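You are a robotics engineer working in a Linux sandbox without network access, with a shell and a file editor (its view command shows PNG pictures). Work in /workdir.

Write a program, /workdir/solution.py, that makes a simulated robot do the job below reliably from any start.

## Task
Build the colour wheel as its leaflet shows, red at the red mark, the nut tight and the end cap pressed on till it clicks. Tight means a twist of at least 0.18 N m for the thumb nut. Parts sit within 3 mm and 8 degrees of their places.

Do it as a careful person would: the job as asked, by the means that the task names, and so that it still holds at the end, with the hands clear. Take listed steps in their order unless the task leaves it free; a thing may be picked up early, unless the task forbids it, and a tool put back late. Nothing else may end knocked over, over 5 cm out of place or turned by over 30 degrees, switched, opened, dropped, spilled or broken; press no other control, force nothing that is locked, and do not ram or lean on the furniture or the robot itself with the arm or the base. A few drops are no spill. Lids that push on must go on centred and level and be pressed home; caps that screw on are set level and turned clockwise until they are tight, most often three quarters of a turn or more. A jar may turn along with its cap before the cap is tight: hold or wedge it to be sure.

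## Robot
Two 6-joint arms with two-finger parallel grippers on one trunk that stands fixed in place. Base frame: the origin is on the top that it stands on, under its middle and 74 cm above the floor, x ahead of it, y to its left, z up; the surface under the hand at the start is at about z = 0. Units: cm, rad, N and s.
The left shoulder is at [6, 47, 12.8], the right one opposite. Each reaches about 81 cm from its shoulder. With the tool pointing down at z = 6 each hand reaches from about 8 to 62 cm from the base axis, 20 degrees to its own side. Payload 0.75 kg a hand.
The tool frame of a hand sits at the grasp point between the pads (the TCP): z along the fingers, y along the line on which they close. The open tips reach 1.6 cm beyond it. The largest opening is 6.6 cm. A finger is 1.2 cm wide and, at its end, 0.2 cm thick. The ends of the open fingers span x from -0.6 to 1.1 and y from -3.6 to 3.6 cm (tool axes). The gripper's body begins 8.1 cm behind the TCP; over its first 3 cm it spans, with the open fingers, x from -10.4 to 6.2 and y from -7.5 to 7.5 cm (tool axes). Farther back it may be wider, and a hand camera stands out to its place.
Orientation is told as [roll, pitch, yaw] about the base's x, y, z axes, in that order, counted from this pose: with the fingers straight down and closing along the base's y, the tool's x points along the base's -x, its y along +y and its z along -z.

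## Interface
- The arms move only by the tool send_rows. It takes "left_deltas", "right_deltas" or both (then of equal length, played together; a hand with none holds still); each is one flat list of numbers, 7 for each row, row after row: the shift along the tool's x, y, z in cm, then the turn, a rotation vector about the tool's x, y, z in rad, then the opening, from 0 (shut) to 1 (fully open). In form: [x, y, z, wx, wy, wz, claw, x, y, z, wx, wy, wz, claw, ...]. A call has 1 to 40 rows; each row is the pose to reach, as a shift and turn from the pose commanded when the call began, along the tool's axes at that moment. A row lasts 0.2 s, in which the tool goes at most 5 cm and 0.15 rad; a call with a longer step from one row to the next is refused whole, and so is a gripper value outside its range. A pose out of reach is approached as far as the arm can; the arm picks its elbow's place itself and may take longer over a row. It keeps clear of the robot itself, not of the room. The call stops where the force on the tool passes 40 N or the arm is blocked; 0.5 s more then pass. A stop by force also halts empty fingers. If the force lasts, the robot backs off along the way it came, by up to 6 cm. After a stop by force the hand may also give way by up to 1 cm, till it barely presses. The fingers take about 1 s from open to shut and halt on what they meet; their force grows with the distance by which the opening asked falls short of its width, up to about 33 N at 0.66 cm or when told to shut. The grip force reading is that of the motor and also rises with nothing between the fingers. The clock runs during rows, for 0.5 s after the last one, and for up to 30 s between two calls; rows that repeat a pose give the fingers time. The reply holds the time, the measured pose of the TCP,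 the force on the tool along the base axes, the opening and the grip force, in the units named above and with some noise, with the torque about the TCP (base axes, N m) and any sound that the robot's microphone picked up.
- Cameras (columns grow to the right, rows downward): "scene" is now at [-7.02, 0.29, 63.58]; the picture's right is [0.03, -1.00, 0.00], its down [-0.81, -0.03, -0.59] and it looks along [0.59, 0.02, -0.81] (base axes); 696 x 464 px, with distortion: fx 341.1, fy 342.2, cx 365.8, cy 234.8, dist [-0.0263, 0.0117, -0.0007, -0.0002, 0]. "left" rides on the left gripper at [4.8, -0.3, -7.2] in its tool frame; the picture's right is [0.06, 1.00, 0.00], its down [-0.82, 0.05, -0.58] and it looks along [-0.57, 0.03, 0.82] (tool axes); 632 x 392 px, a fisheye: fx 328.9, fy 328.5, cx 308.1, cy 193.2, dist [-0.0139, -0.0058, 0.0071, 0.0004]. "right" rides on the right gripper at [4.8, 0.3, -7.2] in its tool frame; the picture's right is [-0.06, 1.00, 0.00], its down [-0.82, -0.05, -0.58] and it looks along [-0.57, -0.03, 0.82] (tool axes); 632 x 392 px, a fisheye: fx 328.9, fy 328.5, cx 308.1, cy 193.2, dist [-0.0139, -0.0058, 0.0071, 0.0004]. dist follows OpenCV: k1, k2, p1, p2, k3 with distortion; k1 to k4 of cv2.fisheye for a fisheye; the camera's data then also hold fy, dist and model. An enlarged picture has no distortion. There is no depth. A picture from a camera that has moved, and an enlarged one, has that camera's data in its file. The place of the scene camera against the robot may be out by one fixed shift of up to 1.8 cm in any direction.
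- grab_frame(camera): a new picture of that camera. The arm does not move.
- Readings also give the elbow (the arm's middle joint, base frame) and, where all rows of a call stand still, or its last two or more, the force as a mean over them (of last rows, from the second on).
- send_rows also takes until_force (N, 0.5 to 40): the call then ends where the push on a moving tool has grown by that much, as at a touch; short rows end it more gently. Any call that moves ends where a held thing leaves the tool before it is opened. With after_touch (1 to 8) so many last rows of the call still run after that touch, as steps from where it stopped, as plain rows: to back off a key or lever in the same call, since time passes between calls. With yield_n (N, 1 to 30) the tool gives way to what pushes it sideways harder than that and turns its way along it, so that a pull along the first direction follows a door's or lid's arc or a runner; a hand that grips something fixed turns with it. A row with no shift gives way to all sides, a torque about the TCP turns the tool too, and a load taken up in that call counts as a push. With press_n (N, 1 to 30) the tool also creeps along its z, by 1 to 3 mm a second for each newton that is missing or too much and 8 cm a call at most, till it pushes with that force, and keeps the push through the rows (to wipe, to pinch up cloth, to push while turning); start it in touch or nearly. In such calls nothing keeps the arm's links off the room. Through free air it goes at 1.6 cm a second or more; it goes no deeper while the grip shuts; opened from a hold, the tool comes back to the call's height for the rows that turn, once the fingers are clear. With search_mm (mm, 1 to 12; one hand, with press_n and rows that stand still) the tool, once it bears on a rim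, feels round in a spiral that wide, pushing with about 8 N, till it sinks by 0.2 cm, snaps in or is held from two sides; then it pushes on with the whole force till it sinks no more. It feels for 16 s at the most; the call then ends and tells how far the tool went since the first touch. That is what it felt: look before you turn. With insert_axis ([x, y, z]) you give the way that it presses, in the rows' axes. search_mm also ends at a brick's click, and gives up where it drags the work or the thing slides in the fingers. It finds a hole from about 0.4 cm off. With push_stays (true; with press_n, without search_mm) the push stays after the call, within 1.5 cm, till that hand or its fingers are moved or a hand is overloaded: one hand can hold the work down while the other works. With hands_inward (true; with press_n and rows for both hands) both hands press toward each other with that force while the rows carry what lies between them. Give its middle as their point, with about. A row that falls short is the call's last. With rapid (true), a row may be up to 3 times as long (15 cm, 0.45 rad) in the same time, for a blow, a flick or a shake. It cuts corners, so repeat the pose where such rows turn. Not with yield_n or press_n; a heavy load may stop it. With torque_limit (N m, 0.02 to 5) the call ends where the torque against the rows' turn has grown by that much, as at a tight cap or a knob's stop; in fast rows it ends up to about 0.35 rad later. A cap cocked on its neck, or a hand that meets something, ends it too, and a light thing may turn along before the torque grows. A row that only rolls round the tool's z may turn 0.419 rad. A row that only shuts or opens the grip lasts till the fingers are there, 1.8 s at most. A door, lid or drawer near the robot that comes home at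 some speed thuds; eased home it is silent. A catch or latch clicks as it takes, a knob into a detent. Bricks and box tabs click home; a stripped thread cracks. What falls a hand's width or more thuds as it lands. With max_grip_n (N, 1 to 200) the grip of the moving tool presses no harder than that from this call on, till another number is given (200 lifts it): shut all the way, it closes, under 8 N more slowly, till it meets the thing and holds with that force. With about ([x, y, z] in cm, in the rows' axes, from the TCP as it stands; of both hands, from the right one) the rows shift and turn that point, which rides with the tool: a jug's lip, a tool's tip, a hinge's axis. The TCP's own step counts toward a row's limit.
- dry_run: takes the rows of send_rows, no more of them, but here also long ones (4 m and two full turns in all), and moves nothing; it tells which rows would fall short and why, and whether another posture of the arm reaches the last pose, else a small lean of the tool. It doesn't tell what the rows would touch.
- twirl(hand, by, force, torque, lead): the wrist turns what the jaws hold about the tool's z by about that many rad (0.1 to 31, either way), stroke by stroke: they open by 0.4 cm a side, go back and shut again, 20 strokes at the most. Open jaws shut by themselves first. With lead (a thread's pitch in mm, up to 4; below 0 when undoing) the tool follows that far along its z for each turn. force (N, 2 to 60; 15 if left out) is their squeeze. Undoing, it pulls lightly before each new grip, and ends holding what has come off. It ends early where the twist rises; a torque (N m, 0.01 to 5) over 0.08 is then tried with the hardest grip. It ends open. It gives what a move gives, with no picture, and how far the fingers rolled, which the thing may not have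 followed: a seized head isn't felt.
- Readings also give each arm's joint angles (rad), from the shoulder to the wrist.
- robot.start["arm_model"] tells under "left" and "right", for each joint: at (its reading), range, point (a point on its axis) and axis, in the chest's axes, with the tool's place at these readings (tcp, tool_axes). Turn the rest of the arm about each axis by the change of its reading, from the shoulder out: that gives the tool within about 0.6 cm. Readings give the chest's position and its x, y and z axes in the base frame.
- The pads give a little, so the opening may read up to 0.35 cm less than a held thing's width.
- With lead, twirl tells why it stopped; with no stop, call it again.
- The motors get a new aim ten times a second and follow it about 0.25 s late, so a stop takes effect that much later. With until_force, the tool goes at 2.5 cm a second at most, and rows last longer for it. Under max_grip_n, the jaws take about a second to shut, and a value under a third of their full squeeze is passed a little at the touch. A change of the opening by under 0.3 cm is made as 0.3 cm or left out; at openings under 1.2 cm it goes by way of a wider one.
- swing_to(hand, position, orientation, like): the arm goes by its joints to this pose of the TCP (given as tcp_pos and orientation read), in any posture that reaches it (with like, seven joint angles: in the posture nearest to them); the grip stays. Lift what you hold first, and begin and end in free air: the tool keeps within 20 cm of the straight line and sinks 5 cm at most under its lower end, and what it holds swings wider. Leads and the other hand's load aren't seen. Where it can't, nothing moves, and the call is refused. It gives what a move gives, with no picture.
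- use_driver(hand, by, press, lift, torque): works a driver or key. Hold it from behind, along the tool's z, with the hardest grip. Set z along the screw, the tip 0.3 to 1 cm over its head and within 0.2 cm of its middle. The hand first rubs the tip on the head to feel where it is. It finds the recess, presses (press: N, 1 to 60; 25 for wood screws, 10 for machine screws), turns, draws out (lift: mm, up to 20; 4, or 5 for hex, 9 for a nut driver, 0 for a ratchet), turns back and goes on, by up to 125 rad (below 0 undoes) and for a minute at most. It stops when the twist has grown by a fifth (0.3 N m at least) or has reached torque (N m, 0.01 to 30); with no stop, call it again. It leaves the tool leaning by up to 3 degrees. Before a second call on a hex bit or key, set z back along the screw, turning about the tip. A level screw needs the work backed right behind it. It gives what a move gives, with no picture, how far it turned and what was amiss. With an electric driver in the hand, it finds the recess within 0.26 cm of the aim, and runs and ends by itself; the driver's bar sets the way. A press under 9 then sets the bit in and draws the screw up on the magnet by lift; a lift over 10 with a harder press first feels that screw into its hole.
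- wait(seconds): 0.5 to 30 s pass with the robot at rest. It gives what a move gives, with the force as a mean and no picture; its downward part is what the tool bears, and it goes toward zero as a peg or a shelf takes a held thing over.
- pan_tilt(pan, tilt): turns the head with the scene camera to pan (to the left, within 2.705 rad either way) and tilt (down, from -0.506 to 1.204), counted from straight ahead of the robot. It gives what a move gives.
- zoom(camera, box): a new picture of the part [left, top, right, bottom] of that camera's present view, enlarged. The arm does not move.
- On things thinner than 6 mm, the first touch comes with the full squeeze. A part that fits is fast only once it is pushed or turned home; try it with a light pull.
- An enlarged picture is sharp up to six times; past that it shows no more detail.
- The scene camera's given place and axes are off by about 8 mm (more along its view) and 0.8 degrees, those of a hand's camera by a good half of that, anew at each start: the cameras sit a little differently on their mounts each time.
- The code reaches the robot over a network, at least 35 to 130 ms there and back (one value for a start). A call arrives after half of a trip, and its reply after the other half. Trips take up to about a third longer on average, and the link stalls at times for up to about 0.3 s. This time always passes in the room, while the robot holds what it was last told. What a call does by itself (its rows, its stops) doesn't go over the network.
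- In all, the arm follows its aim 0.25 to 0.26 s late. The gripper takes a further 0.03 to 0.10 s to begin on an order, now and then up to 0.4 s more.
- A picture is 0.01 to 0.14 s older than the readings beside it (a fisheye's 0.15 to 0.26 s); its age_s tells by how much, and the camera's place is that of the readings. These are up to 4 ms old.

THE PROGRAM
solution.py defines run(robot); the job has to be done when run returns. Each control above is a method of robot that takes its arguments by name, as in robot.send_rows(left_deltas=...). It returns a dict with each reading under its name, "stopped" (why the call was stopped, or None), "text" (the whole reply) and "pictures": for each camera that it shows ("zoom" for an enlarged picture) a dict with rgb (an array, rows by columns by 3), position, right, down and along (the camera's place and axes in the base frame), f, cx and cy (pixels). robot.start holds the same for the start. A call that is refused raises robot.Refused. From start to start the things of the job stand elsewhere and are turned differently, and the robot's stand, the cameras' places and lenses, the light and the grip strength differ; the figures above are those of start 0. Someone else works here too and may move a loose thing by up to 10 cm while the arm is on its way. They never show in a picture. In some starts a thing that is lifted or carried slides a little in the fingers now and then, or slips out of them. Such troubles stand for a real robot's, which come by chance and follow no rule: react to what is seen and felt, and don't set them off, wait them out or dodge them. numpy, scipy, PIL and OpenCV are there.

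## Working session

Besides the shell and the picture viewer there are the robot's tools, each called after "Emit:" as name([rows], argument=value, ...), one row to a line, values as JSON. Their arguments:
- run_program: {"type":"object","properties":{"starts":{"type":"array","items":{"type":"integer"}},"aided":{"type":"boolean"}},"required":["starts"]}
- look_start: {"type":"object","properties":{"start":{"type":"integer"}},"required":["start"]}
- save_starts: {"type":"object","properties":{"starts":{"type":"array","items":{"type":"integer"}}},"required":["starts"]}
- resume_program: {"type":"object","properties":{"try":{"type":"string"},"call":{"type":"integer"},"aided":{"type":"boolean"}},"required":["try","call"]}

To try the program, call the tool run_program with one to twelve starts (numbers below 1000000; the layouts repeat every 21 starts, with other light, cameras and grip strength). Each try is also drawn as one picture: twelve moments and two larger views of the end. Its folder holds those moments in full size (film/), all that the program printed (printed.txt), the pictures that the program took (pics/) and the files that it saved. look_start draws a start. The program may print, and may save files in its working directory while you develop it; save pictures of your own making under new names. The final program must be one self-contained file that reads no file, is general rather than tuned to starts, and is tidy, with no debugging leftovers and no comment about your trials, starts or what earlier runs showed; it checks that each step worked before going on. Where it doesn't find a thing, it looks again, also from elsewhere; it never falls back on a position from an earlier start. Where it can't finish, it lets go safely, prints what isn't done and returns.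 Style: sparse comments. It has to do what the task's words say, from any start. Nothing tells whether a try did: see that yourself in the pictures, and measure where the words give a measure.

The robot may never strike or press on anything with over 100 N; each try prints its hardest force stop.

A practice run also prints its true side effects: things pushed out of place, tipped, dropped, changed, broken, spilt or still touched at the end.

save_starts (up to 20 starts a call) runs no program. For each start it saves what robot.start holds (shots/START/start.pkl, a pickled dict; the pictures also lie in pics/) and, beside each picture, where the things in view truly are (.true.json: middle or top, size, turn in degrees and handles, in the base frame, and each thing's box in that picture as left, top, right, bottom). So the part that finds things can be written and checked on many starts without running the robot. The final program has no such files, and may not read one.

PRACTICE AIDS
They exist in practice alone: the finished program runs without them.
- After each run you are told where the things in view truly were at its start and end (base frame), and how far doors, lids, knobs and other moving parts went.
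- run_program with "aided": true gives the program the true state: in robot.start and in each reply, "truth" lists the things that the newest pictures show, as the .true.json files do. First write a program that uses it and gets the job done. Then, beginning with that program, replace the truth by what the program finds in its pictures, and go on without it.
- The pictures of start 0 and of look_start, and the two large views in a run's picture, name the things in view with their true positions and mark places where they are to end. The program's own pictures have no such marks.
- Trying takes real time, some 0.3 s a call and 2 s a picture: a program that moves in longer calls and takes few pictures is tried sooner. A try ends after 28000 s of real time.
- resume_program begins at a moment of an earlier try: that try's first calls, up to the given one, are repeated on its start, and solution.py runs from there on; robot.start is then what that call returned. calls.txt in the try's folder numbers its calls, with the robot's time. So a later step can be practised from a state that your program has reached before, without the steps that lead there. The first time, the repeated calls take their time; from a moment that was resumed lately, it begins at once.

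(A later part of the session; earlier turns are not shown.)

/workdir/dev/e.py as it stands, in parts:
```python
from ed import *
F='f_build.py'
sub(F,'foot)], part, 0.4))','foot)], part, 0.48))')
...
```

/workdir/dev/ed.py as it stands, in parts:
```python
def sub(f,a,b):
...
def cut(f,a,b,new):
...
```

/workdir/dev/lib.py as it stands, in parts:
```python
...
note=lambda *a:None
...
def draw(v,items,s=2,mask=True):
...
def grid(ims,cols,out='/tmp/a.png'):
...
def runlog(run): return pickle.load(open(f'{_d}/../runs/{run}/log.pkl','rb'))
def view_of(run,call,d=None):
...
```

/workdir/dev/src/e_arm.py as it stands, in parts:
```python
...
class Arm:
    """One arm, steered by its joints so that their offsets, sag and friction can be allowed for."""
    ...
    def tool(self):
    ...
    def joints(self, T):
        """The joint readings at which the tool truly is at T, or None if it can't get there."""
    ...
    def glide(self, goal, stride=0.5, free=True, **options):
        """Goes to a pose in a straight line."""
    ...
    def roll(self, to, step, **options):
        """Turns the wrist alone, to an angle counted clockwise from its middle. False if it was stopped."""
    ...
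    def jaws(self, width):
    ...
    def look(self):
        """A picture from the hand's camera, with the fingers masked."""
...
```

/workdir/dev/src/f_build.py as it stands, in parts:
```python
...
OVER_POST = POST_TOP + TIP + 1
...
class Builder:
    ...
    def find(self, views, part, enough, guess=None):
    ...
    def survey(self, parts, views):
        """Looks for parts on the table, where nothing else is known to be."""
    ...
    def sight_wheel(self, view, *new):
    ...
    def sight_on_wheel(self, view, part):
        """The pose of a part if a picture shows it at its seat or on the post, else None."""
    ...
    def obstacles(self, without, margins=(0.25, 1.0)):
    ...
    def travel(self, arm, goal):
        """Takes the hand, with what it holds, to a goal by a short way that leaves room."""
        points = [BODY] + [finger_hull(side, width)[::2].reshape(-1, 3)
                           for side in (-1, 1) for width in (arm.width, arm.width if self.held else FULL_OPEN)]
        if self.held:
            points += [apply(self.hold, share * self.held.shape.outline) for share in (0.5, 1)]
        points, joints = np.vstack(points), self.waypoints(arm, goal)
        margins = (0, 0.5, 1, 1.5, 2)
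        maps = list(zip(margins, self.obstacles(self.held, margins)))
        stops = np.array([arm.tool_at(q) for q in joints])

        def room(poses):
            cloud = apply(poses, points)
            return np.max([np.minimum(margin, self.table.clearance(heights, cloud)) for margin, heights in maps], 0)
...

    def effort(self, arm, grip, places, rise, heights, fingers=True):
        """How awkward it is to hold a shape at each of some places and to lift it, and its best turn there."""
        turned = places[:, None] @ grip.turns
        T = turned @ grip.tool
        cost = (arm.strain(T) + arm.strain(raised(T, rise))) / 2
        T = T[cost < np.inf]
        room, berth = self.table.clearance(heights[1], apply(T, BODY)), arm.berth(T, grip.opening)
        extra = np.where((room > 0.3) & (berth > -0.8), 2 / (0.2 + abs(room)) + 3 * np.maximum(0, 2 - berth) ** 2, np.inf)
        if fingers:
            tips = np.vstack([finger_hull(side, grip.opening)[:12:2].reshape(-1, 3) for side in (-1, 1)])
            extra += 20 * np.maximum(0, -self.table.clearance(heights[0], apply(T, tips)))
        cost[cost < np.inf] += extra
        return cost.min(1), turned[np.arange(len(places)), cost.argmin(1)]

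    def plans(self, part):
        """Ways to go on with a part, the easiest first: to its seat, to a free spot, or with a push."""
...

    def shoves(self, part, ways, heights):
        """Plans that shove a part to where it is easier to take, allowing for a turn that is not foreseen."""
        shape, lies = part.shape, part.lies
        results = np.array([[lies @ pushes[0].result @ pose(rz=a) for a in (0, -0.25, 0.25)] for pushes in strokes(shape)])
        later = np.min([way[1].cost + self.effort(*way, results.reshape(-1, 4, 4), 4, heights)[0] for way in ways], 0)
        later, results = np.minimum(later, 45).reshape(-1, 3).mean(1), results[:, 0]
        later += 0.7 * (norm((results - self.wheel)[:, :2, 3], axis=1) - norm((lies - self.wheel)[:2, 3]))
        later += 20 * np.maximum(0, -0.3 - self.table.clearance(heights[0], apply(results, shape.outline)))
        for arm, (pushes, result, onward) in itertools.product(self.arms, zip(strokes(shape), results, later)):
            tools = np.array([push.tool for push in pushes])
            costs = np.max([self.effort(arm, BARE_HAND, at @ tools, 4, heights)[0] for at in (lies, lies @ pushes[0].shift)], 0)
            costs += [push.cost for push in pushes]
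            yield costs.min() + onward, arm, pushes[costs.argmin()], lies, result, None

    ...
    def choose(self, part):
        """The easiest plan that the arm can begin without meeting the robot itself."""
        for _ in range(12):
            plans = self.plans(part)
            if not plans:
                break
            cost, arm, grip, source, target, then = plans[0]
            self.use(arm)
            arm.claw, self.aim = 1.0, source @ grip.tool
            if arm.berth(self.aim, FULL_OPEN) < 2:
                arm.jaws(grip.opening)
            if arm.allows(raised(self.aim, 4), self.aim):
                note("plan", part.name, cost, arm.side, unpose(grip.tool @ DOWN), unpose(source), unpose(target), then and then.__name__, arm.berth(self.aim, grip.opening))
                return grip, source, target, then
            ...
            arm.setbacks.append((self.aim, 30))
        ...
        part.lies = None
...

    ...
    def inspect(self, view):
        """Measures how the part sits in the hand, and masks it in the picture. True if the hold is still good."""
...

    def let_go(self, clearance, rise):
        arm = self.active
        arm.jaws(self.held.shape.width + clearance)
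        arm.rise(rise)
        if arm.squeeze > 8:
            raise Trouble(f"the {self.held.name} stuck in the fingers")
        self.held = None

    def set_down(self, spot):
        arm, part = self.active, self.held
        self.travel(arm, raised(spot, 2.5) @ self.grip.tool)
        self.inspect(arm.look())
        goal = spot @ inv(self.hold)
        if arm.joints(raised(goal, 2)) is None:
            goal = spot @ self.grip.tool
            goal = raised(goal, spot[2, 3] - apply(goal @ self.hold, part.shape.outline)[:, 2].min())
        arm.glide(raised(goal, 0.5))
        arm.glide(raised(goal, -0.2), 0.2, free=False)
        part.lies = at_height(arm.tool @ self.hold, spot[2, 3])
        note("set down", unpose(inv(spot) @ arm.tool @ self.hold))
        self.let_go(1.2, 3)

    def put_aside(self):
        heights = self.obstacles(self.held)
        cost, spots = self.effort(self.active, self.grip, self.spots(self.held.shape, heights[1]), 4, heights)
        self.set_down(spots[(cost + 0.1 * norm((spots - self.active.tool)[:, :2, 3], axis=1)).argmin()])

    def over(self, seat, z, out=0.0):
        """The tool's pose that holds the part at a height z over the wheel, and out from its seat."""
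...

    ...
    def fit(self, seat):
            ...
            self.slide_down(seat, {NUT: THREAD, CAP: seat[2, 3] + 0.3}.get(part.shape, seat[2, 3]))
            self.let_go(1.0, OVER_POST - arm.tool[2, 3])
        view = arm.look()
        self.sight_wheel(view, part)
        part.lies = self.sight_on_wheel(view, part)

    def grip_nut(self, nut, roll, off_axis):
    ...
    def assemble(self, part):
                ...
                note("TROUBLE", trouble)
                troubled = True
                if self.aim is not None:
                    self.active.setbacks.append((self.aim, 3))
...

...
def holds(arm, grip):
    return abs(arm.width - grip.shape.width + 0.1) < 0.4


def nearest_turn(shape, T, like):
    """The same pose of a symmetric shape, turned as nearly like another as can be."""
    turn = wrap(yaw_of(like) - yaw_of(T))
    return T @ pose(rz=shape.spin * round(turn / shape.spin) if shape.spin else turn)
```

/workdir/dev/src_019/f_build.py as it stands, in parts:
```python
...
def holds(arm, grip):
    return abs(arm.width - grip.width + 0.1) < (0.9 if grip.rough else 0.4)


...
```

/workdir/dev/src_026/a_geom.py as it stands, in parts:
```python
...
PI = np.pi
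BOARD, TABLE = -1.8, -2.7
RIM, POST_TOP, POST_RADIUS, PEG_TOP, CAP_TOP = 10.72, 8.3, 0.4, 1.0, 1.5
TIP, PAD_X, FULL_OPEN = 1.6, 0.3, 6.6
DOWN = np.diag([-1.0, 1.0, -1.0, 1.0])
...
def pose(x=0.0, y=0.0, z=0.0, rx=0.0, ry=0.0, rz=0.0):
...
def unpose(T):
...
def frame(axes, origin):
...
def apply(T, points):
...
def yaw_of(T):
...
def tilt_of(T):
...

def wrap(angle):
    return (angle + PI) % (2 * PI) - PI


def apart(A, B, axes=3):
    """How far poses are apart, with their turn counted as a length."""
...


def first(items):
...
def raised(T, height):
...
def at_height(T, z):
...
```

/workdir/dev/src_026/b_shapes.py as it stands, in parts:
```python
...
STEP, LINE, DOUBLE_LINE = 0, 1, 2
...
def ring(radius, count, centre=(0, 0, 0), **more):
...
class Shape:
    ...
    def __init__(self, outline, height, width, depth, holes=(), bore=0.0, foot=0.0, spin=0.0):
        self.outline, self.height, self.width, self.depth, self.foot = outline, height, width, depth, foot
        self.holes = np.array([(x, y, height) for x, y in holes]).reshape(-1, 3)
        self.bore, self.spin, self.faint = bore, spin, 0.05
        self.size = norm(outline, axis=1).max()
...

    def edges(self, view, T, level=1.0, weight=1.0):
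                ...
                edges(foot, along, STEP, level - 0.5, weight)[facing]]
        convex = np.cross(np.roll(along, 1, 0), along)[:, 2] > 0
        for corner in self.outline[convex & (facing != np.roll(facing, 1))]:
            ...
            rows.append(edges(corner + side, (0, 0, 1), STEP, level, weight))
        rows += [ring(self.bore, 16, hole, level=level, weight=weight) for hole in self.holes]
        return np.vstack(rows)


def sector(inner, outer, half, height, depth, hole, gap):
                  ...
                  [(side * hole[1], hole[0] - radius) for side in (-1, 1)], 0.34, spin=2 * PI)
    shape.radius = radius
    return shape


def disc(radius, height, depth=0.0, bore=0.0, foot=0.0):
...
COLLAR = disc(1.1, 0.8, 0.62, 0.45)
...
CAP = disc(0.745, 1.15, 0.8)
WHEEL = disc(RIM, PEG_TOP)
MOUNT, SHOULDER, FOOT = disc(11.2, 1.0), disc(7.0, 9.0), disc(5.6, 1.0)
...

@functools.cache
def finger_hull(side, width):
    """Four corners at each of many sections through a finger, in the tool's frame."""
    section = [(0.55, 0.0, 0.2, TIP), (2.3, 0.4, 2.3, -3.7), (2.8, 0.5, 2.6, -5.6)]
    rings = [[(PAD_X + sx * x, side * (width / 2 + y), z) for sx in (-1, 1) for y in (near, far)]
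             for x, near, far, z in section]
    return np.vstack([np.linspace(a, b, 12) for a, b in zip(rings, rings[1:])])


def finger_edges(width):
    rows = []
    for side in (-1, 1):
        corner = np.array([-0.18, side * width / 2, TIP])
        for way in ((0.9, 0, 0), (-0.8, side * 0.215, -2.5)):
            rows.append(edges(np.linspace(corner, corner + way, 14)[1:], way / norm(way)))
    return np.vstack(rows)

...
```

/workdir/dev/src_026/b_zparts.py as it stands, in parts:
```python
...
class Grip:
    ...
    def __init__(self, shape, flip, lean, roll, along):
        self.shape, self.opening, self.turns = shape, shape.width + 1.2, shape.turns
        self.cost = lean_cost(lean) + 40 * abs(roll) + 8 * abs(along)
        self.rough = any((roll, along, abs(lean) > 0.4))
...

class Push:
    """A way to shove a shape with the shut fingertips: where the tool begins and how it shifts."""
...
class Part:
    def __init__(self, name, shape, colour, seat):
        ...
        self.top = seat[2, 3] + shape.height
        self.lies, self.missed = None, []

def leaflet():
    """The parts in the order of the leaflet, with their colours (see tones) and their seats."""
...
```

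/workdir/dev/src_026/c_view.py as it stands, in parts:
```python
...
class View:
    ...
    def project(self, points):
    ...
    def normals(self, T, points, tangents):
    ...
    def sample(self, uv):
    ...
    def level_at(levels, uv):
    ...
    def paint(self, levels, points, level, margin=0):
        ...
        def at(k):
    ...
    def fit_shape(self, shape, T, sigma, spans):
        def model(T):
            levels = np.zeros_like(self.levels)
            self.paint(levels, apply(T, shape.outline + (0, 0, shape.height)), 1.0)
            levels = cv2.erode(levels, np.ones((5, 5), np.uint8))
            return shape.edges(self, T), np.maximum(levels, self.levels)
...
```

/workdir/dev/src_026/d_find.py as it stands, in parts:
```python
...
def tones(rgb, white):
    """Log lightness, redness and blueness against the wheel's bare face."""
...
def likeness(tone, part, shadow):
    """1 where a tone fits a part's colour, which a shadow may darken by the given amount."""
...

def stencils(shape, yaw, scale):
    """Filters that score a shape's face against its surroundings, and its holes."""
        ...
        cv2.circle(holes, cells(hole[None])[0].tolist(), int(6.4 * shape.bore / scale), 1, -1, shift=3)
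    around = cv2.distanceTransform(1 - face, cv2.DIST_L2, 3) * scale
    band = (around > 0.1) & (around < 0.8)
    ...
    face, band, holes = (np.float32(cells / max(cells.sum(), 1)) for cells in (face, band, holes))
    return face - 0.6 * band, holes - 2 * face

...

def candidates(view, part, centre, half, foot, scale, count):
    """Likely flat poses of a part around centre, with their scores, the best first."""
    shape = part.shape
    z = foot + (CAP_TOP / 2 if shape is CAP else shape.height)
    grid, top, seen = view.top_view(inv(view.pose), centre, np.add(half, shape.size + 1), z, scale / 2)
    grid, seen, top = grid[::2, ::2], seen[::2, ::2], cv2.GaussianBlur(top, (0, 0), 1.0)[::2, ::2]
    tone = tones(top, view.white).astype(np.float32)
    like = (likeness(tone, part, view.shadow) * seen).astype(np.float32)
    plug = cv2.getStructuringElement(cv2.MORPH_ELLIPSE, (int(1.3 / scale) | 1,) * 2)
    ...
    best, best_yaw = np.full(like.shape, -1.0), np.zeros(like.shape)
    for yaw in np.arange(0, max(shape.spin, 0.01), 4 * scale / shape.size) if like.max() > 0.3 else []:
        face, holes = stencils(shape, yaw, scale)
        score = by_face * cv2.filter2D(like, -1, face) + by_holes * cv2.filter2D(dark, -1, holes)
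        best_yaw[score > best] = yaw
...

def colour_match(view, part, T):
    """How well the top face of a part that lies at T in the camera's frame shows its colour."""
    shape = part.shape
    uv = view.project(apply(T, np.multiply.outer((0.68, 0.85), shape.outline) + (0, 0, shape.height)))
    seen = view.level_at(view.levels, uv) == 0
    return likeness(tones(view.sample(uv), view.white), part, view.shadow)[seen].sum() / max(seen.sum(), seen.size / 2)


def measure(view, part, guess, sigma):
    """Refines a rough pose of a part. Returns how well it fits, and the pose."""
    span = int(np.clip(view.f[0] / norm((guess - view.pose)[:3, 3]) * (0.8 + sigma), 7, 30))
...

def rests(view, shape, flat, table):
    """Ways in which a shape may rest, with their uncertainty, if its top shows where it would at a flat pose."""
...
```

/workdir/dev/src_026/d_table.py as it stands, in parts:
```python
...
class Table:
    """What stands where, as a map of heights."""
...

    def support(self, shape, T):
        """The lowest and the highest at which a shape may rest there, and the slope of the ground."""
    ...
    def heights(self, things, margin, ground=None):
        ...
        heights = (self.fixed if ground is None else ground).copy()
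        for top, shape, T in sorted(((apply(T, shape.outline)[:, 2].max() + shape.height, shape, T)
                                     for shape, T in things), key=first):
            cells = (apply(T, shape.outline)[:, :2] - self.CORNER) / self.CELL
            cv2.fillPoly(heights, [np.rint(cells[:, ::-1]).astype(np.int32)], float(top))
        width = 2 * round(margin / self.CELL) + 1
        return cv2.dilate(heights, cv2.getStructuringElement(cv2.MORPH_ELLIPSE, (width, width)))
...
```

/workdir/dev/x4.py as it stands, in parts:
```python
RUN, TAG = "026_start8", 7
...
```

View /tmp/a.png

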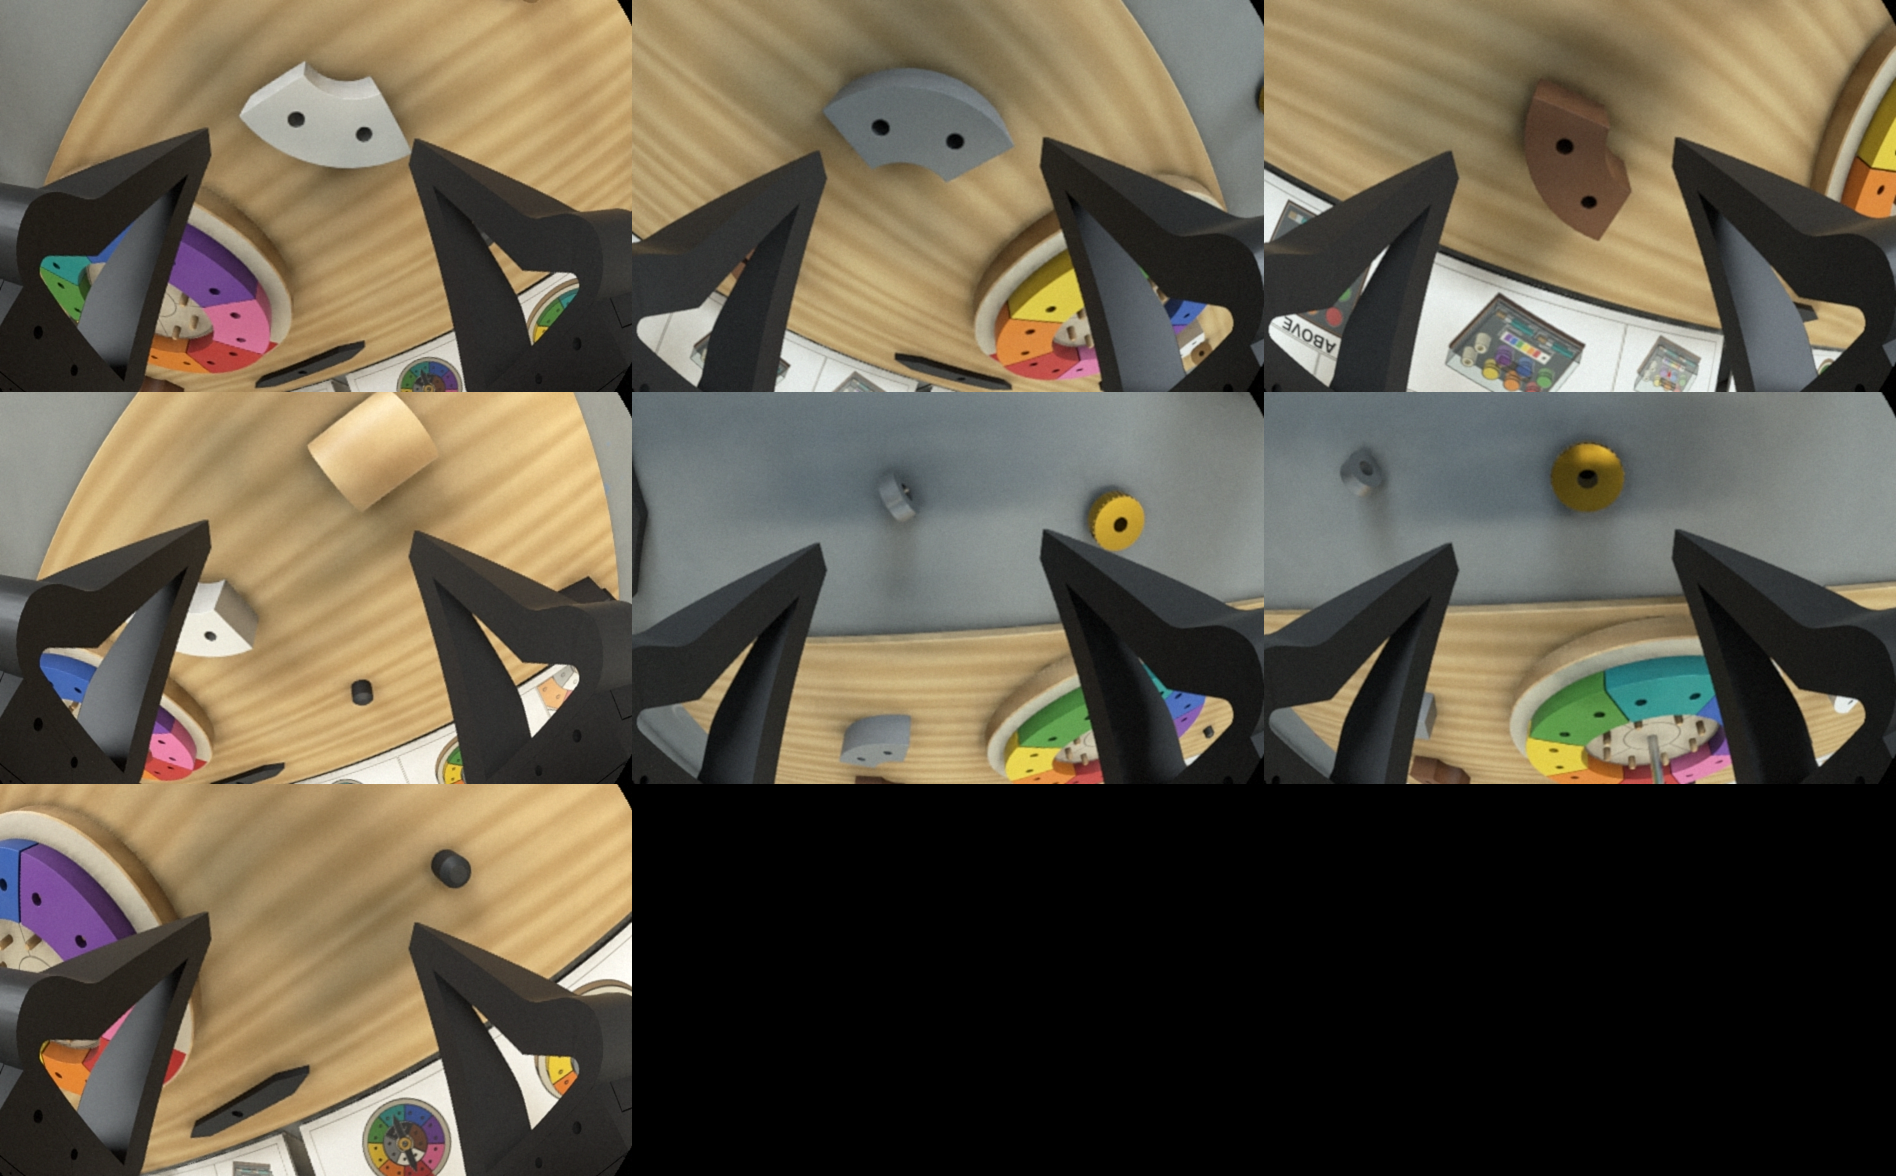

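View /tmp/b.png

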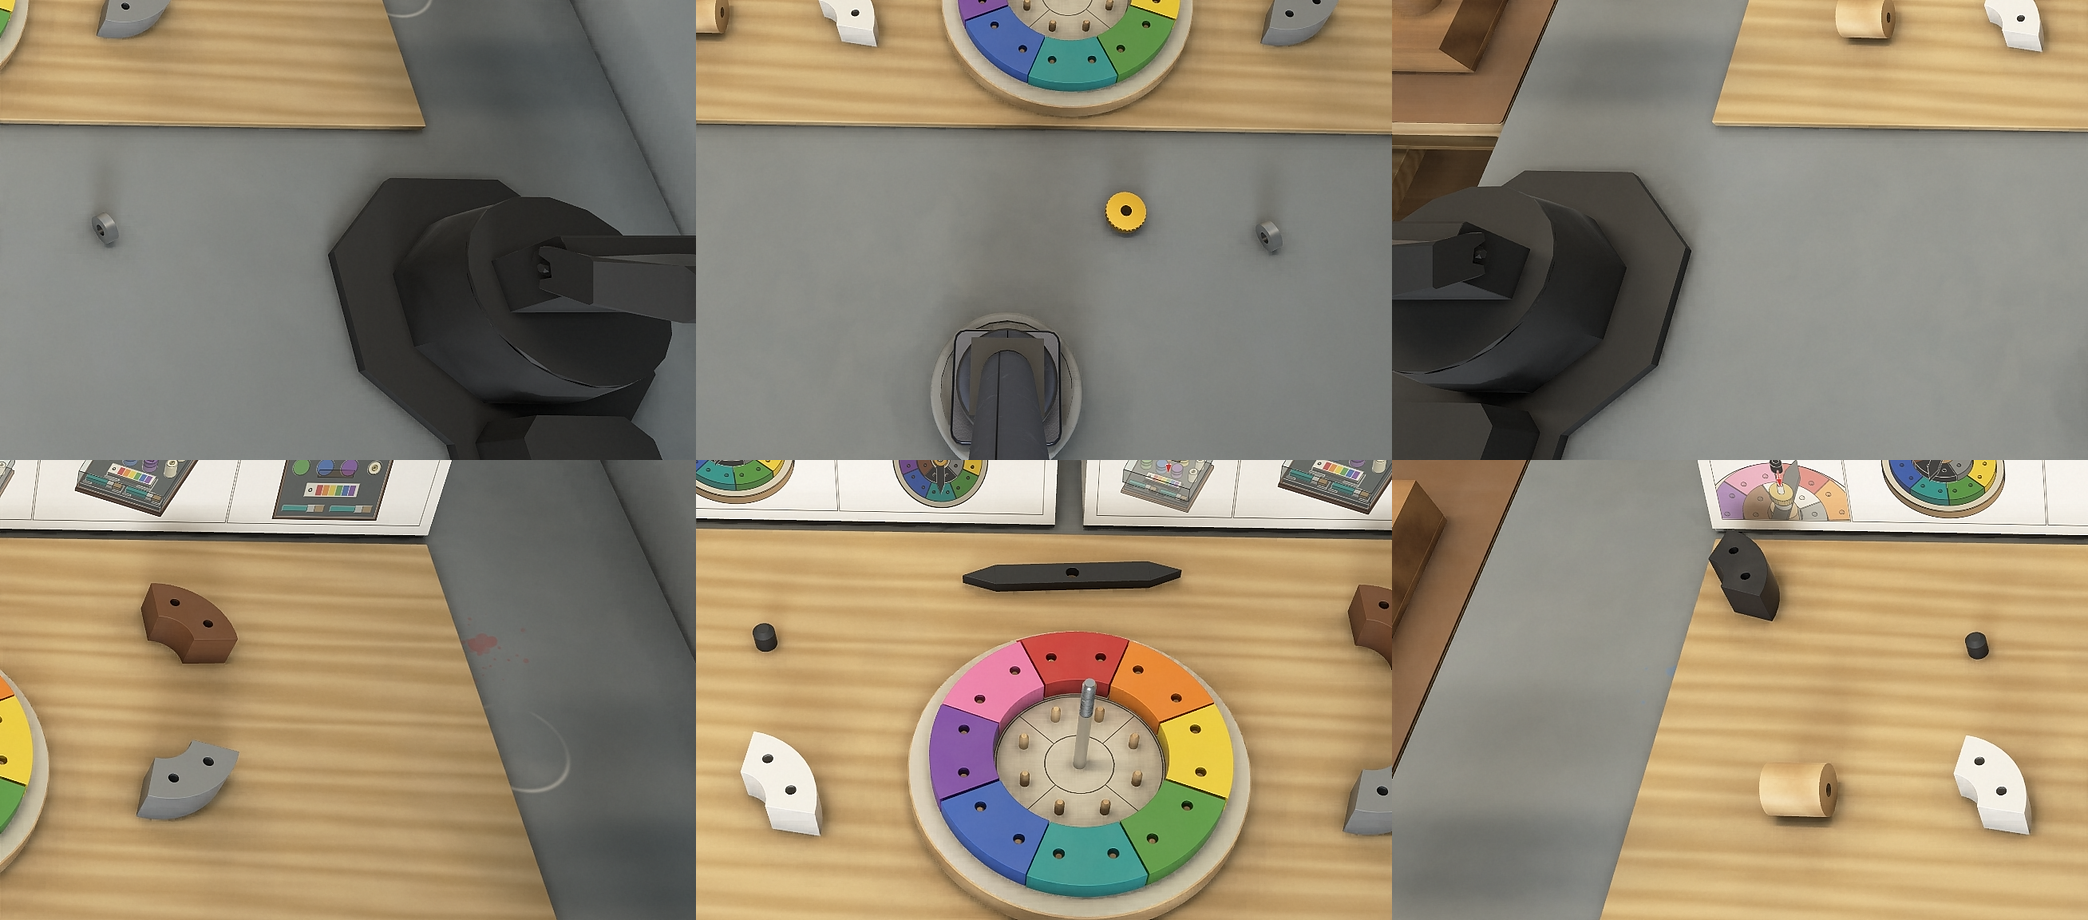

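```bash
cd /workdir/dev && python - <<'E'
from ed import *
# geometry
sub('a_geom.py',"""def wrap(angle):""","""def tipped(T):
    return tilt_of(T) > 0.9


def wrap(angle):""")
# shapes
cut('b_shapes.py',"""        self.bore, self.spin, self.faint""","""        convex = np.cross""","""        self.bore, self.spin, self.faint, self.sides = bore, spin, 0.05, [PI / 2]
        self.size, self.solid = norm(outline, axis=1).max(), np.vstack([outline, outline + (0, 0, height)])
        self.turns = np.array([pose(rz=a) for a in np.arange(0, 2 * PI - 0.01, spin or PI / 12)])
        self.reversed = pose(z=height, ry=PI)

    def attitudes(self):
        \"\"\"The poses in which it rests, centred on the origin: upright, then on each of its sides.\"\"\"
        yield np.eye(4)
        for side in self.sides:
            T = pose(rx=-PI / 2) @ pose(rz=PI / 2 - side)
            points = apply(T, self.solid)
            yield pose(*-points.mean(0)[:2], -points[:, 2].min()) @ T

    def faces(self, eye):
        \"\"\"The heights of the face that is nearer to an eye and of the other one, and whether the first shows.\"\"\"
        near, far = sorted((self.height, self.foot), key=lambda z: abs(z - eye[2]))
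        return near, far, not self.foot <= eye[2] <= self.height

    def edges(self, view, T, level=1.0, weight=1.0):
        \"\"\"The edges that a camera sees when the shape lies at T in its frame.\"\"\"
        eye = inv(T)[:3, 3]
        near, far, face_on = self.faces(eye)
        chord = np.roll(self.outline, -1, 0) - self.outline
        along = chord / norm(chord, axis=1, keepdims=True)
        middle = self.outline + chord / 2
        facing = ((eye - middle) * np.cross(along, (0, 0, 1))).sum(1) > 0
        top, foot = middle + (0, 0, near), middle + (0, 0, far)
        uv, normal = view.normals(T, top, along)
        distinct = abs(((view.project(apply(T, foot)) - uv) * normal).sum(1)) > 5
        rows = [edges(top, along, STEP, level, weight)[np.where(facing, distinct, face_on)],
                edges(foot, along, STEP, level - 0.5, weight)[facing]]
""")
sub('b_shapes.py',"""        rows += [ring(self.bore, 16, hole, level=level, weight=weight) for hole in self.holes]""",
"""        rows += [ring(self.bore, 16, (x, y, near), level=level, weight=weight) for x, y in self.holes if face_on]""")
sub('b_shapes.py',"""        self.holes = np.array([(x, y, height) for x, y in holes]).reshape(-1, 3)
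        self.bore, self.spin, self.faint, self.sides = bore, spin, 0.05, [PI / 2]""",
"""        self.holes, self.bore, self.spin, self.faint, self.sides = holes, bore, spin, 0.05, [PI / 2]""")
sub('b_shapes.py',"""    shape.radius = radius
""","""    shape.radius, shape.sides = radius, [PI / 2, -PI / 2, -half]
""")
sub('b_shapes.py',"""WHEEL = disc(RIM""","""NUT.reversed = CAP.reversed = np.eye(4)
WHEEL = disc(RIM""")
sub('c_view.py',"""            self.paint(levels, apply(T, shape.outline + (0, 0, shape.height)), 1.0)
""","""            near, _, face_on = shape.faces(inv(T)[:3, 3])
            self.paint(levels, apply(T, shape.outline + (0, 0, near)), float(face_on))
""")
# grips
sub('b_zparts.py',"""        self.shape, self.opening, self.turns = shape, shape.width + 1.2, shape.turns
""","""        self.width, self.opening, self.turns, self.rest = shape.width, shape.width + 1.2, shape.turns, np.eye(4)
""")
sub('b_zparts.py',"""class Push:""","""class Righting:
    \"\"\"A way to hold a shape that has tipped over, and the tilt at which it is let go to fall upright.\"\"\"
    rough = True

    def __init__(self, shape, width, point, lean, twist, depth, tilt):
        self.width, self.opening, self.turns, self.cost = width, width + 1.2, shape.turns, 25 * (tilt > 1)
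        heading = pose(rz=np.arctan2(point[1], point[0]))
        self.tool = pose(*point) @ heading @ pose(ry=lean) @ pose(rz=twist) @ DOWN @ pose(-PAD_X, 0, depth - TIP)
        pivot = heading @ pose(apply(inv(heading), shape.outline)[:, 0].min())
        self.rest = pivot @ pose(ry=-tilt) @ inv(pivot)


class Push:""")
sub('b_zparts.py',"""@functools.cache
def strokes""","""@functools.cache
def rightings(shape):
    \"\"\"Grips by the two faces, which may also just move a shape, and for round shapes grips across them.\"\"\"
    height = CAP_TOP if shape is CAP else shape.height
    tilt = min(np.arctan2(shape.width, height) - 0.2, 0.8)
    points = shape.outline[::len(shape.outline) // 20 if shape.spin else len(shape.outline)] + (0, 0, height / 2)
    found = [Righting(shape, height, point, PI / 2, twist, min(1.2, 0.65 * shape.width), tilt)
             for point, twist, tilt in itertools.product(points, (PI / 2, -PI / 2), (tilt, PI / 2))]
    if not shape.spin:
        found += [Righting(shape, shape.width, (0, 0, max(0.6 * height, height - 1.2)), lean, twist, 0.4, tilt)
                  for lean, twist in itertools.product((1.0, 1.15, 1.3), (0, PI))]
    return found


@functools.cache
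def strokes""")
sub('b_zparts.py',"self.lies, self.missed = None, []","self.lies, self.missed, self.upset = None, [], False")
# finding
cut('d_find.py',"def stencils(","    around = cv2.distanceTransform","""def stencils(shape, T, slant, scale):
    \"\"\"Filters that score a shape against its surroundings, and its holes, as they show in the plane z = 0.\"\"\"
    half = int((shape.size + 0.9 + tipped(T) * shape.height) / scale)
    face, holes = np.zeros((2, 2 * half + 1, 2 * half + 1), np.uint8)

    def cells(points):
        points = apply(T, points)
        return np.rint(((points - points[:, 2:] * slant)[:, 1::-1] / scale + half) * 8).astype(np.int32)

    near, _, face_on = shape.faces(apply(inv(T), 40 * slant))
    cv2.fillPoly(face, [cv2.convexHull(cells(shape.solid)) if tipped(T) else cells(shape.outline + (0, 0, near))], 1, shift=3)
    for x, y in shape.holes if face_on else ():
        cv2.fillPoly(holes, [cells(ring(0.8 * shape.bore, 12, (x, y, near))[:, :3])], 1, shift=3)
""")
sub('d_find.py',"return face - 0.6 * band, holes - 2 * face","return face - 0.6 * band, (holes - 2 * face) * holes.any()")
sub('d_find.py','''def candidates(view, part, centre, half, foot, scale, count):
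    """Likely flat poses of a part around centre, with their scores, the best first."""
    shape = part.shape
    z = foot + (CAP_TOP / 2 if shape is CAP else shape.height)
''','''def candidates(view, part, attitude, centre, half, foot, scale, count):
    """Likely places of a part in an attitude around centre, with their scores, the best first."""
    shape = part.shape
    middle = apply(attitude, shape.solid.mean(0) if tipped(attitude) else (0, 0, shape.height))[2]
    z = foot + (CAP_TOP / 2 if shape is CAP else middle)
    slant = (view.pose[:3, 3] - (*centre, z)) / (view.pose[2, 3] - z)
''')
sub('d_find.py',"like = (likeness(tone, part, view.shadow) * seen)","like = (likeness(tone, part, view.shadow + 0.3 * tipped(attitude)) * seen)")
sub('d_find.py',"""    for yaw in np.arange(0, max(shape.spin, 0.01), 4 * scale / shape.size) if like.max() > 0.3 else []:
        face, holes = stencils(shape, yaw, scale)
""","""    yaws = np.arange(0, 2 * PI if tipped(attitude) else max(shape.spin, 0.01), 4 * scale / max(shape.size, shape.height))
    for yaw in yaws if like.max() > 0.3 else []:
        face, holes = stencils(shape, pose(z=-middle, rz=yaw) @ attitude, slant, scale)
""")
cut('d_find.py',"def colour_match(","def measure(",'''def colour_match(view, part, T):
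    """How well a part that lies at T in the camera's frame shows its colour."""
    shape, lying = part.shape, tipped(view.pose @ T)
    uv = view.project(apply(T, np.multiply.outer((0.68, 0.85), shape.outline) + (0, 0, shape.height / (1 + lying))))
    seen = view.level_at(view.levels, uv) == 0
    like = likeness(tones(view.sample(uv), view.white), part, view.shadow + 0.3 * lying)
    return like[seen].sum() / max(seen.sum(), seen.size / 2)


''')
cut('d_find.py',"def rests(",None,'''def rests(view, shape, T, table):
    """Ways in which a shape may rest, with their uncertainty, if it shows where it would at T."""
    eye, top = view.pose[:3, 3], apply(T, (0, 0, shape.height))
    above = top[2] - apply(T, shape.solid)[:, 2].min()
    low, high, slope = table.support(shape, T)
    ways = [(foot, 0) for foot in np.linspace(low, high, 2 * max(1, round(high - low)) + 1)[1::2]]
    ways += [(low + 0.5 * (high - low), steep) for steep in (1, 1.7) if high > low and not tipped(T)]
    for foot, steep in ways:
        centre = eye + (top - eye) * (foot + above - eye[2]) / (top[2] - eye[2])
        tilt = pose(*centre, *np.clip(steep * np.cross(slope, (0, 0, 1)), -0.7, 0.7))
        yield tilt @ pose(*-top) @ T, 0.2 if high > low or tipped(T) else 0.02


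def locate(views, part, table, guess=None):
    """The best fitting pose of a part in any of some (view, centre, half size, height), and how well it fits."""
    shape, fits = part.shape, [(0.0, None)]
    coarse = min(0.4, shape.width / 8)
    fits += [measure(view, part, guess, min(0.02 + tilt_of(guess) / 2, 0.2)) for view, *_ in views if guess is not None]
    for attitude in itertools.islice(shape.attitudes(), None if part.upset else 1):
        rough = [(score, view, place) for view, centre, half, foot in views if max(map(first, fits)) < 0.9
                 for score, place in candidates(view, part, attitude, centre, half, foot, coarse, 5)
                 if table.bears(place[None, :3, 3])]
        rough.sort(key=lambda item: -item[0])
        for rank, (score, view, place) in enumerate(rough[:12]):
            if max(map(first, fits)) < (0.9 if rank < 5 and score > 0.6 * rough[0][0] else 0.55):
                for _, place in candidates(view, part, attitude, place[:2, 3], (1, 1), place[2, 3], coarse / 2.5, 1):
                    for flip in (0, PI) if shape.spin > PI else (0,):
                        found = [measure(view, part, *rest) for rest in rests(view, shape, place @ pose(rz=flip) @ attitude, table)]
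                        fits += [(fit, T) for fit, T in found if table.bears(apply(T, shape.solid))]
    return max(fits, key=first)
''')
sub('d_table.py',"""    def support(self""","""    def bears(self, points):
        \"\"\"Whether something can lie there, or would be within the leaflets.\"\"\"
        return (self.at(self.fixed, points) - self.at(self.floor, points)).max() < 2

    def support(self""")
sub('d_table.py',"""        for top, shape, T in sorted(((apply(T, shape.outline)[:, 2].max() + shape.height, shape, T)
                                     for shape, T in things), key=first):
            cells = (apply(T, shape.outline)[:, :2] - self.CORNER) / self.CELL
            cv2.fillPoly(heights, [np.rint(cells[:, ::-1]).astype(np.int32)], float(top))
""","""        for top, shape, T in sorted(((apply(T, shape.solid)[:, 2].max(), shape, T) for shape, T in things), key=first):
            cells = np.rint((apply(T, shape.solid)[:, :2] - self.CORNER) / self.CELL)[:, ::-1].astype(np.int32)
            cv2.fillPoly(heights, [cv2.convexHull(cells) if tipped(T) else cells[:len(shape.outline)]], float(top))
""")
# building
sub('f_build.py',"points += [apply(self.hold, share * self.held.shape.outline) for share in (0.5, 1)]","points += [apply(self.hold, share * self.held.shape.solid[::2]) for share in (0.5, 1)]")
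sub('f_build.py',"def effort(self, arm, grip, places, rise, heights, fingers=True):","def effort(self, arm, grip, places, rise, heights, fingers=True, rest=np.eye(4)):")
sub('f_build.py',"        T = turned @ grip.tool\n","        T = turned @ rest @ grip.tool\n")
sub('f_build.py',"""    def shoves(self""","""    def plans_to_right(self, part):
        \"\"\"Ways to take a part that has tipped over and to put it down upright, the easiest first.\"\"\"
        shape, heights, found = part.shape, self.obstacles(part), []
        places = np.array([part.lies, part.lies @ shape.reversed])
        takes = {way: self.effort(*way, places, 4, heights) for way in itertools.product(self.arms, rightings(shape))}
        for arm, grip in sorted(takes, key=lambda way: way[1].cost + takes[way][0].min())[:16]:
            take, sources = takes[arm, grip]
            put, spots = self.free_spot(arm, grip, shape, heights, part.lies)
            found.append((grip.cost + take.min() + put, arm, grip, sources[take.argmin()], spots, self.set_down))
        return sorted((plan for plan in found if plan[0] < np.inf), key=first)

    def free_spot(self, arm, grip, shape, heights, near):
        \"\"\"How awkward it is to put down a shape, and the best spot for it.\"\"\"
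        costs, spots = self.effort(arm, grip, self.spots(shape, heights[1]), 4, heights, rest=grip.rest)
        costs += 0.1 * norm((spots - near)[:, :2, 3], axis=1)
        return next(((costs[i], spots[i]) for i in costs.argsort()[:20]
                     if arm.joints(spots[i] @ grip.rest @ grip.tool) is not None), (np.inf, near))

    def shoves(self""")
sub('f_build.py',"""            put, spots = self.free_spot(arm, grip, shape, heights, part.lies)
            found.append((grip.cost + take.min() + put, arm, grip, sources[take.argmin()], spots, self.set_down))""",
"""            put, spot = self.free_spot(arm, grip, shape, heights, part.lies)
            found.append((grip.cost + take.min() + put, arm, grip, sources[take.argmin()], spot, self.set_down))""")
sub('f_build.py',"            plans = self.plans(part)\n","            plans = self.plans_to_right(part) if tipped(part.lies) else self.plans(part)\n")
sub('f_build.py',"""    def let_go(self, clearance, rise):
        arm = self.active
        arm.jaws(self.held.shape.width + clearance)
""","""    def let_go(self, clearance, rise):
        arm = self.active
        arm.jaws(self.grip.width + clearance)
        if tilt_of(self.grip.rest):
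            arm.glide(arm.tool @ pose(z=-2.5), 0.3)
""")
cut('f_build.py',"    def set_down(","    def over(",'''    def set_down(self, spot):
        arm, part, rest = self.active, self.held, spot @ self.grip.rest
        self.travel(arm, raised(rest, 2.5) @ self.grip.tool)
        self.inspect(arm.look())
        goal = rest @ inv(self.hold)
        if arm.joints(raised(goal, 2)) is None or tilt_of(self.grip.rest):
            goal = rest @ self.grip.tool
            goal = raised(goal, spot[2, 3] - apply(goal @ self.hold, part.shape.solid)[:, 2].min())
        arm.glide(raised(goal, 0.5))
        arm.glide(raised(goal, -0.2), 0.2, free=False)
        part.lies = at_height(arm.tool @ self.hold @ inv(self.grip.rest), spot[2, 3])
        note("set down", unpose(inv(rest) @ arm.tool @ self.hold), arm.push)
        self.let_go(1.2, 3)

    def put_aside(self):
        self.set_down(self.free_spot(self.active, self.grip, self.held.shape, self.obstacles(self.held), self.active.tool)[1])

''')
sub('f_build.py',"abs(arm.width - grip.shape.width + 0.1)","abs(arm.width - grip.width + 0.1)")
cut('f_build.py',"def nearest_turn(",None,'''def nearest_turn(shape, T, like):
    """The same pose of a symmetric shape, turned as nearly like another as can be."""
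    T = T @ shape.reversed if T[:3, 2] @ like[:3, 2] < 0 else T
    turn = yaw_of(inv(T) @ like)
    return T @ pose(rz=shape.spin * round(turn / shape.spin) if shape.spin else turn)
''')
sub('f_build.py',"""                troubled = True
                if self.aim""","""                troubled = part.upset = True
                if self.aim""")
sub('f_build.py',"""            self.let_go(1.0, OVER_POST - arm.tool[2, 3])
        view = arm.look()
        self.sight_wheel(view, part)
        part.lies = self.sight_on_wheel(view, part)
""","""            felt = arm.tool @ self.hold
            self.let_go(1.0, OVER_POST - arm.tool[2, 3])
        view = arm.look()
        self.sight_wheel(view, part)
        part.lies = self.sight_on_wheel(view, part)
        if part.lies is None and part.shape is COLLAR:
            part.lies = felt  # it mirrors the dark gripper and hardly shows against the pointer
""")
E
grep -n "wrap(\|\.holes\|grip.shape" src/*.py; python -c "
from lib import *
d=runlog('026_start8'); print(d['states']['ready']['arms'][0]['range'])"
```

```text
src/a_geom.py:72:def wrap(angle):
src/b_shapes.py:27:        self.holes, self.bore, self.spin, self.faint, self.sides = holes, bore, spin, 0.05, [PI / 2]
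src/b_shapes.py:62:        rows += [ring(self.bore, 16, (x, y, near), level=level, weight=weight) for x, y in self.holes if face_on]
src/c_view.py:153:                if len(shape.holes) == 2:
src/d_find.py:67:    for x, y in shape.holes if face_on else ():
[[-3.054  3.054]
 [-1.815  1.222]
 [ 0.035  3.107]
 [-3.054  3.054]
 [-1.833  2.199]
 [-3.054  3.054]]
```

```bash
cd /workdir/dev && export OMP_NUM_THREADS=1 OPENBLAS_NUM_THREADS=1 && python - <<'E'
from ed import *
cut('a_geom.py',"def wrap(angle):","def apart(","")
E
cat >> lib.py <<'E'
def builder_of(run,tag,d=None):
    d=d or runlog(run); s=d['states'][tag]
    b=Builder.__new__(Builder); b.__dict__.update(s['b']); b.arms=[]
    for x in s['arms']:
        a=Arm.__new__(Arm); a.__dict__.update(x); a.setbacks=[]; b.arms.append(a)
    b.parts=leaflet(); b.held=b.grip=b.aim=None
    for p,l in zip(b.parts,s['lies']): p.lies=l
    b.placed=[b.parts[i] for i in s['placed']]; b.active=None
    t=b.table=Table.__new__(Table); t.__dict__.update(d['table']); A=b.arms
    t.robot=[(FOOT,A[0].base)]+[(h,A[0].base@pose(*a.shoulder[:2])) for a in A for h in (MOUNT,SHOULDER)]
    return b
def crop(v,shape,T,half=60,s=3):
    Tc=inv(v.pose)@T; im=draw(v,[(Tc,shape.edges(v,Tc))],s,False); u=(v.project(Tc[:3,3])*s).astype(int); h=half*s
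    return np.pad(im,((h,h),(h,h),(0,0)))[max(u[1],0):u[1]+2*h,max(u[0],0):u[0]+2*h]
E
cat > t1.py <<'E'
# usage: t1.py RUN:tag:lastzoomcall:part[,part..][:handcall]
from lib import *
ims=[]
for a in sys.argv[1:]:
    run,tag,call,idx,*hand=a.split(':'); d=runlog(run); tag=int(tag) if tag.isdigit() else tag; call=int(call)
    for n,i in enumerate(map(int,idx.split(','))):
        b=builder_of(run,tag,d); part=b.parts[i]; part.lies=None; part.upset=True
        cs=[(x,y) for x in (-18,9) for y in (-31,2,35)]
        views=[(view_of(run,call-5+k,d),c,(14,17),BOARD) for k,c in enumerate(cs)]
        t=time.time(); old=locate; res=[]
        def locate(*a): r=old(*a); res.append(r); return r
        b.find.__func__.__globals__['locate']=locate
        b.survey([part],views); b.find.__func__.__globals__['locate']=old; locate=old
        fit,T=res[0]; print(run,part.name,'%.2f'%fit,None if T is None else (T[:3,3],np.degrees(tilt_of(T)).round()),'%.1fs'%(time.time()-t))
        if T is None: continue
        v=min(views,key=lambda w:abs((T[:2,3]-w[1])/w[2]).max())[0]; ims.append(crop(v,part.shape,T,70,2))
        if hand:
            v=view_of(run,int(hand[0].split(',')[n]),d); t=time.time()
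            fit,T2=locate([(v,T[:2,3],(3,3),BOARD)],part,b.table,T); print('   hand %.2f'%fit,T2[:3,3],np.degrees(tilt_of(T2)).round(),'%.1fs'%(time.time()-t)); ims.append(crop(v,part.shape,T2,140,1))
            if tipped(T2):
                part.lies=T2; t=time.time(); P=b.plans_to_right(part); print('   plans',len(P),'%.1fs'%(time.time()-t))
                for p in P[:2]: print('      %.1f'%p[0],p[1].side,p[2].width,'pick tilt',np.degrees(tilt_of(p[3]@p[2].tool@DOWN)).round(),'put tilt',np.degrees(tilt_of(p[4]@p[2].rest@p[2].tool@DOWN)).round(),'part',np.degrees(tilt_of(p[2].rest)).round(),p[4][:3,3])
grid(ims,min(len(ims),6))
E
python - <<'E'
from lib import *
d=runlog('028_start8'); print([d['call0']+i for i,l in enumerate(d['log'],1) if l[0]=='zoom'])
E
python t1.py 026_start16:7:301:8 026_start16:7:321:8 026_start16:7:341:8 028_start8:tipped:429:8,9,12,14,15,16:434,439,447,452,455,460
```

```text
[426, 427, 428, 429, 430, 431]
026_start16 white block 0.95 (array([12.596, 20.424, -0.354]), np.float64(91.0)) 11.6s
026_start16 white block 0.93 (array([11.572, 16.632, -0.254]), np.float64(91.0)) 10.9s
026_start16 white block 0.93 (array([14.365, 17.129, -0.349]), np.float64(90.0)) 11.5sTraceback (most recent call last):
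  File "/workdir/dev/t1.py", line 9, in <module>
    views=[(view_of(run,call-5+k,d),c,(14,17),BOARD) for k,c in enumerate(cs)]
            ~~~~~~~^^^^^^^^^^^^^^^^
  File "/workdir/dev/lib.py", line 26, in view_of
    fs=sorted(glob.glob(f'{_d}/../runs/{run}/pics/*.json'),key=lambda f:int(os.path.basename(f).split('_')[0])); f=fs[len(fs)-len(calls)+calls.index(call)][:-5]
                                                                                                                                         ~~~~~~~~~~~^^^^^^
ValueError: 424 is not in list
```

```bash
cd /workdir/dev && export OMP_NUM_THREADS=1 OPENBLAS_NUM_THREADS=1 && python t1.py 026_start16:7:301:8 026_start16:7:341:8 028_start8:tipped:431:8,12,14,15,16:434,447,452,455,460
```

```text
026_start16 white block 0.95 (array([12.596, 20.424, -0.354]), np.float64(91.0)) 11.3s
026_start16 white block 0.93 (array([14.365, 17.129, -0.349]), np.float64(90.0)) 12.8s
028_start8 white block 0.93 (array([-1.431, 18.291, -1.808]), np.float64(0.0)) 2.4s
   hand 0.96 [-1.439 18.283 -1.845] 0.0 0.1s
028_start8 hub 0.51 (array([-0.399, 30.917, -0.045]), np.float64(108.0)) 9.2s
   hand 0.63 [-0.364 30.567 -0.129] 68.0 2.1s
   plans 14 1.9s
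      1.7 left 3.5 pick tilt 4.0 put tilt 35.0 part 31.0 [ 0.  31.  -1.8]
      1.7 left 3.5 pick tilt 11.0 put tilt 26.0 part 31.0 [ 0.  31.  -1.8]
028_start8 collar 0.50 (array([21.755, 36.995, -0.858]), np.float64(106.0)) 5.1sTraceback (most recent call last):
  File "/workdir/dev/t1.py", line 19, in <module>
    fit,T2=locate([(v,T[:2,3],(3,3),BOARD)],part,b.table,T); print('   hand %.2f'%fit,T2[:3,3],np.degrees(tilt_of(T2)).round(),'%.1fs'%(time.time()-t)); ims.append(crop(v,part.shape,T2,140,1))
                                                                                      ~~^^^^^^
TypeError: 'NoneType' object is not subscriptable
```

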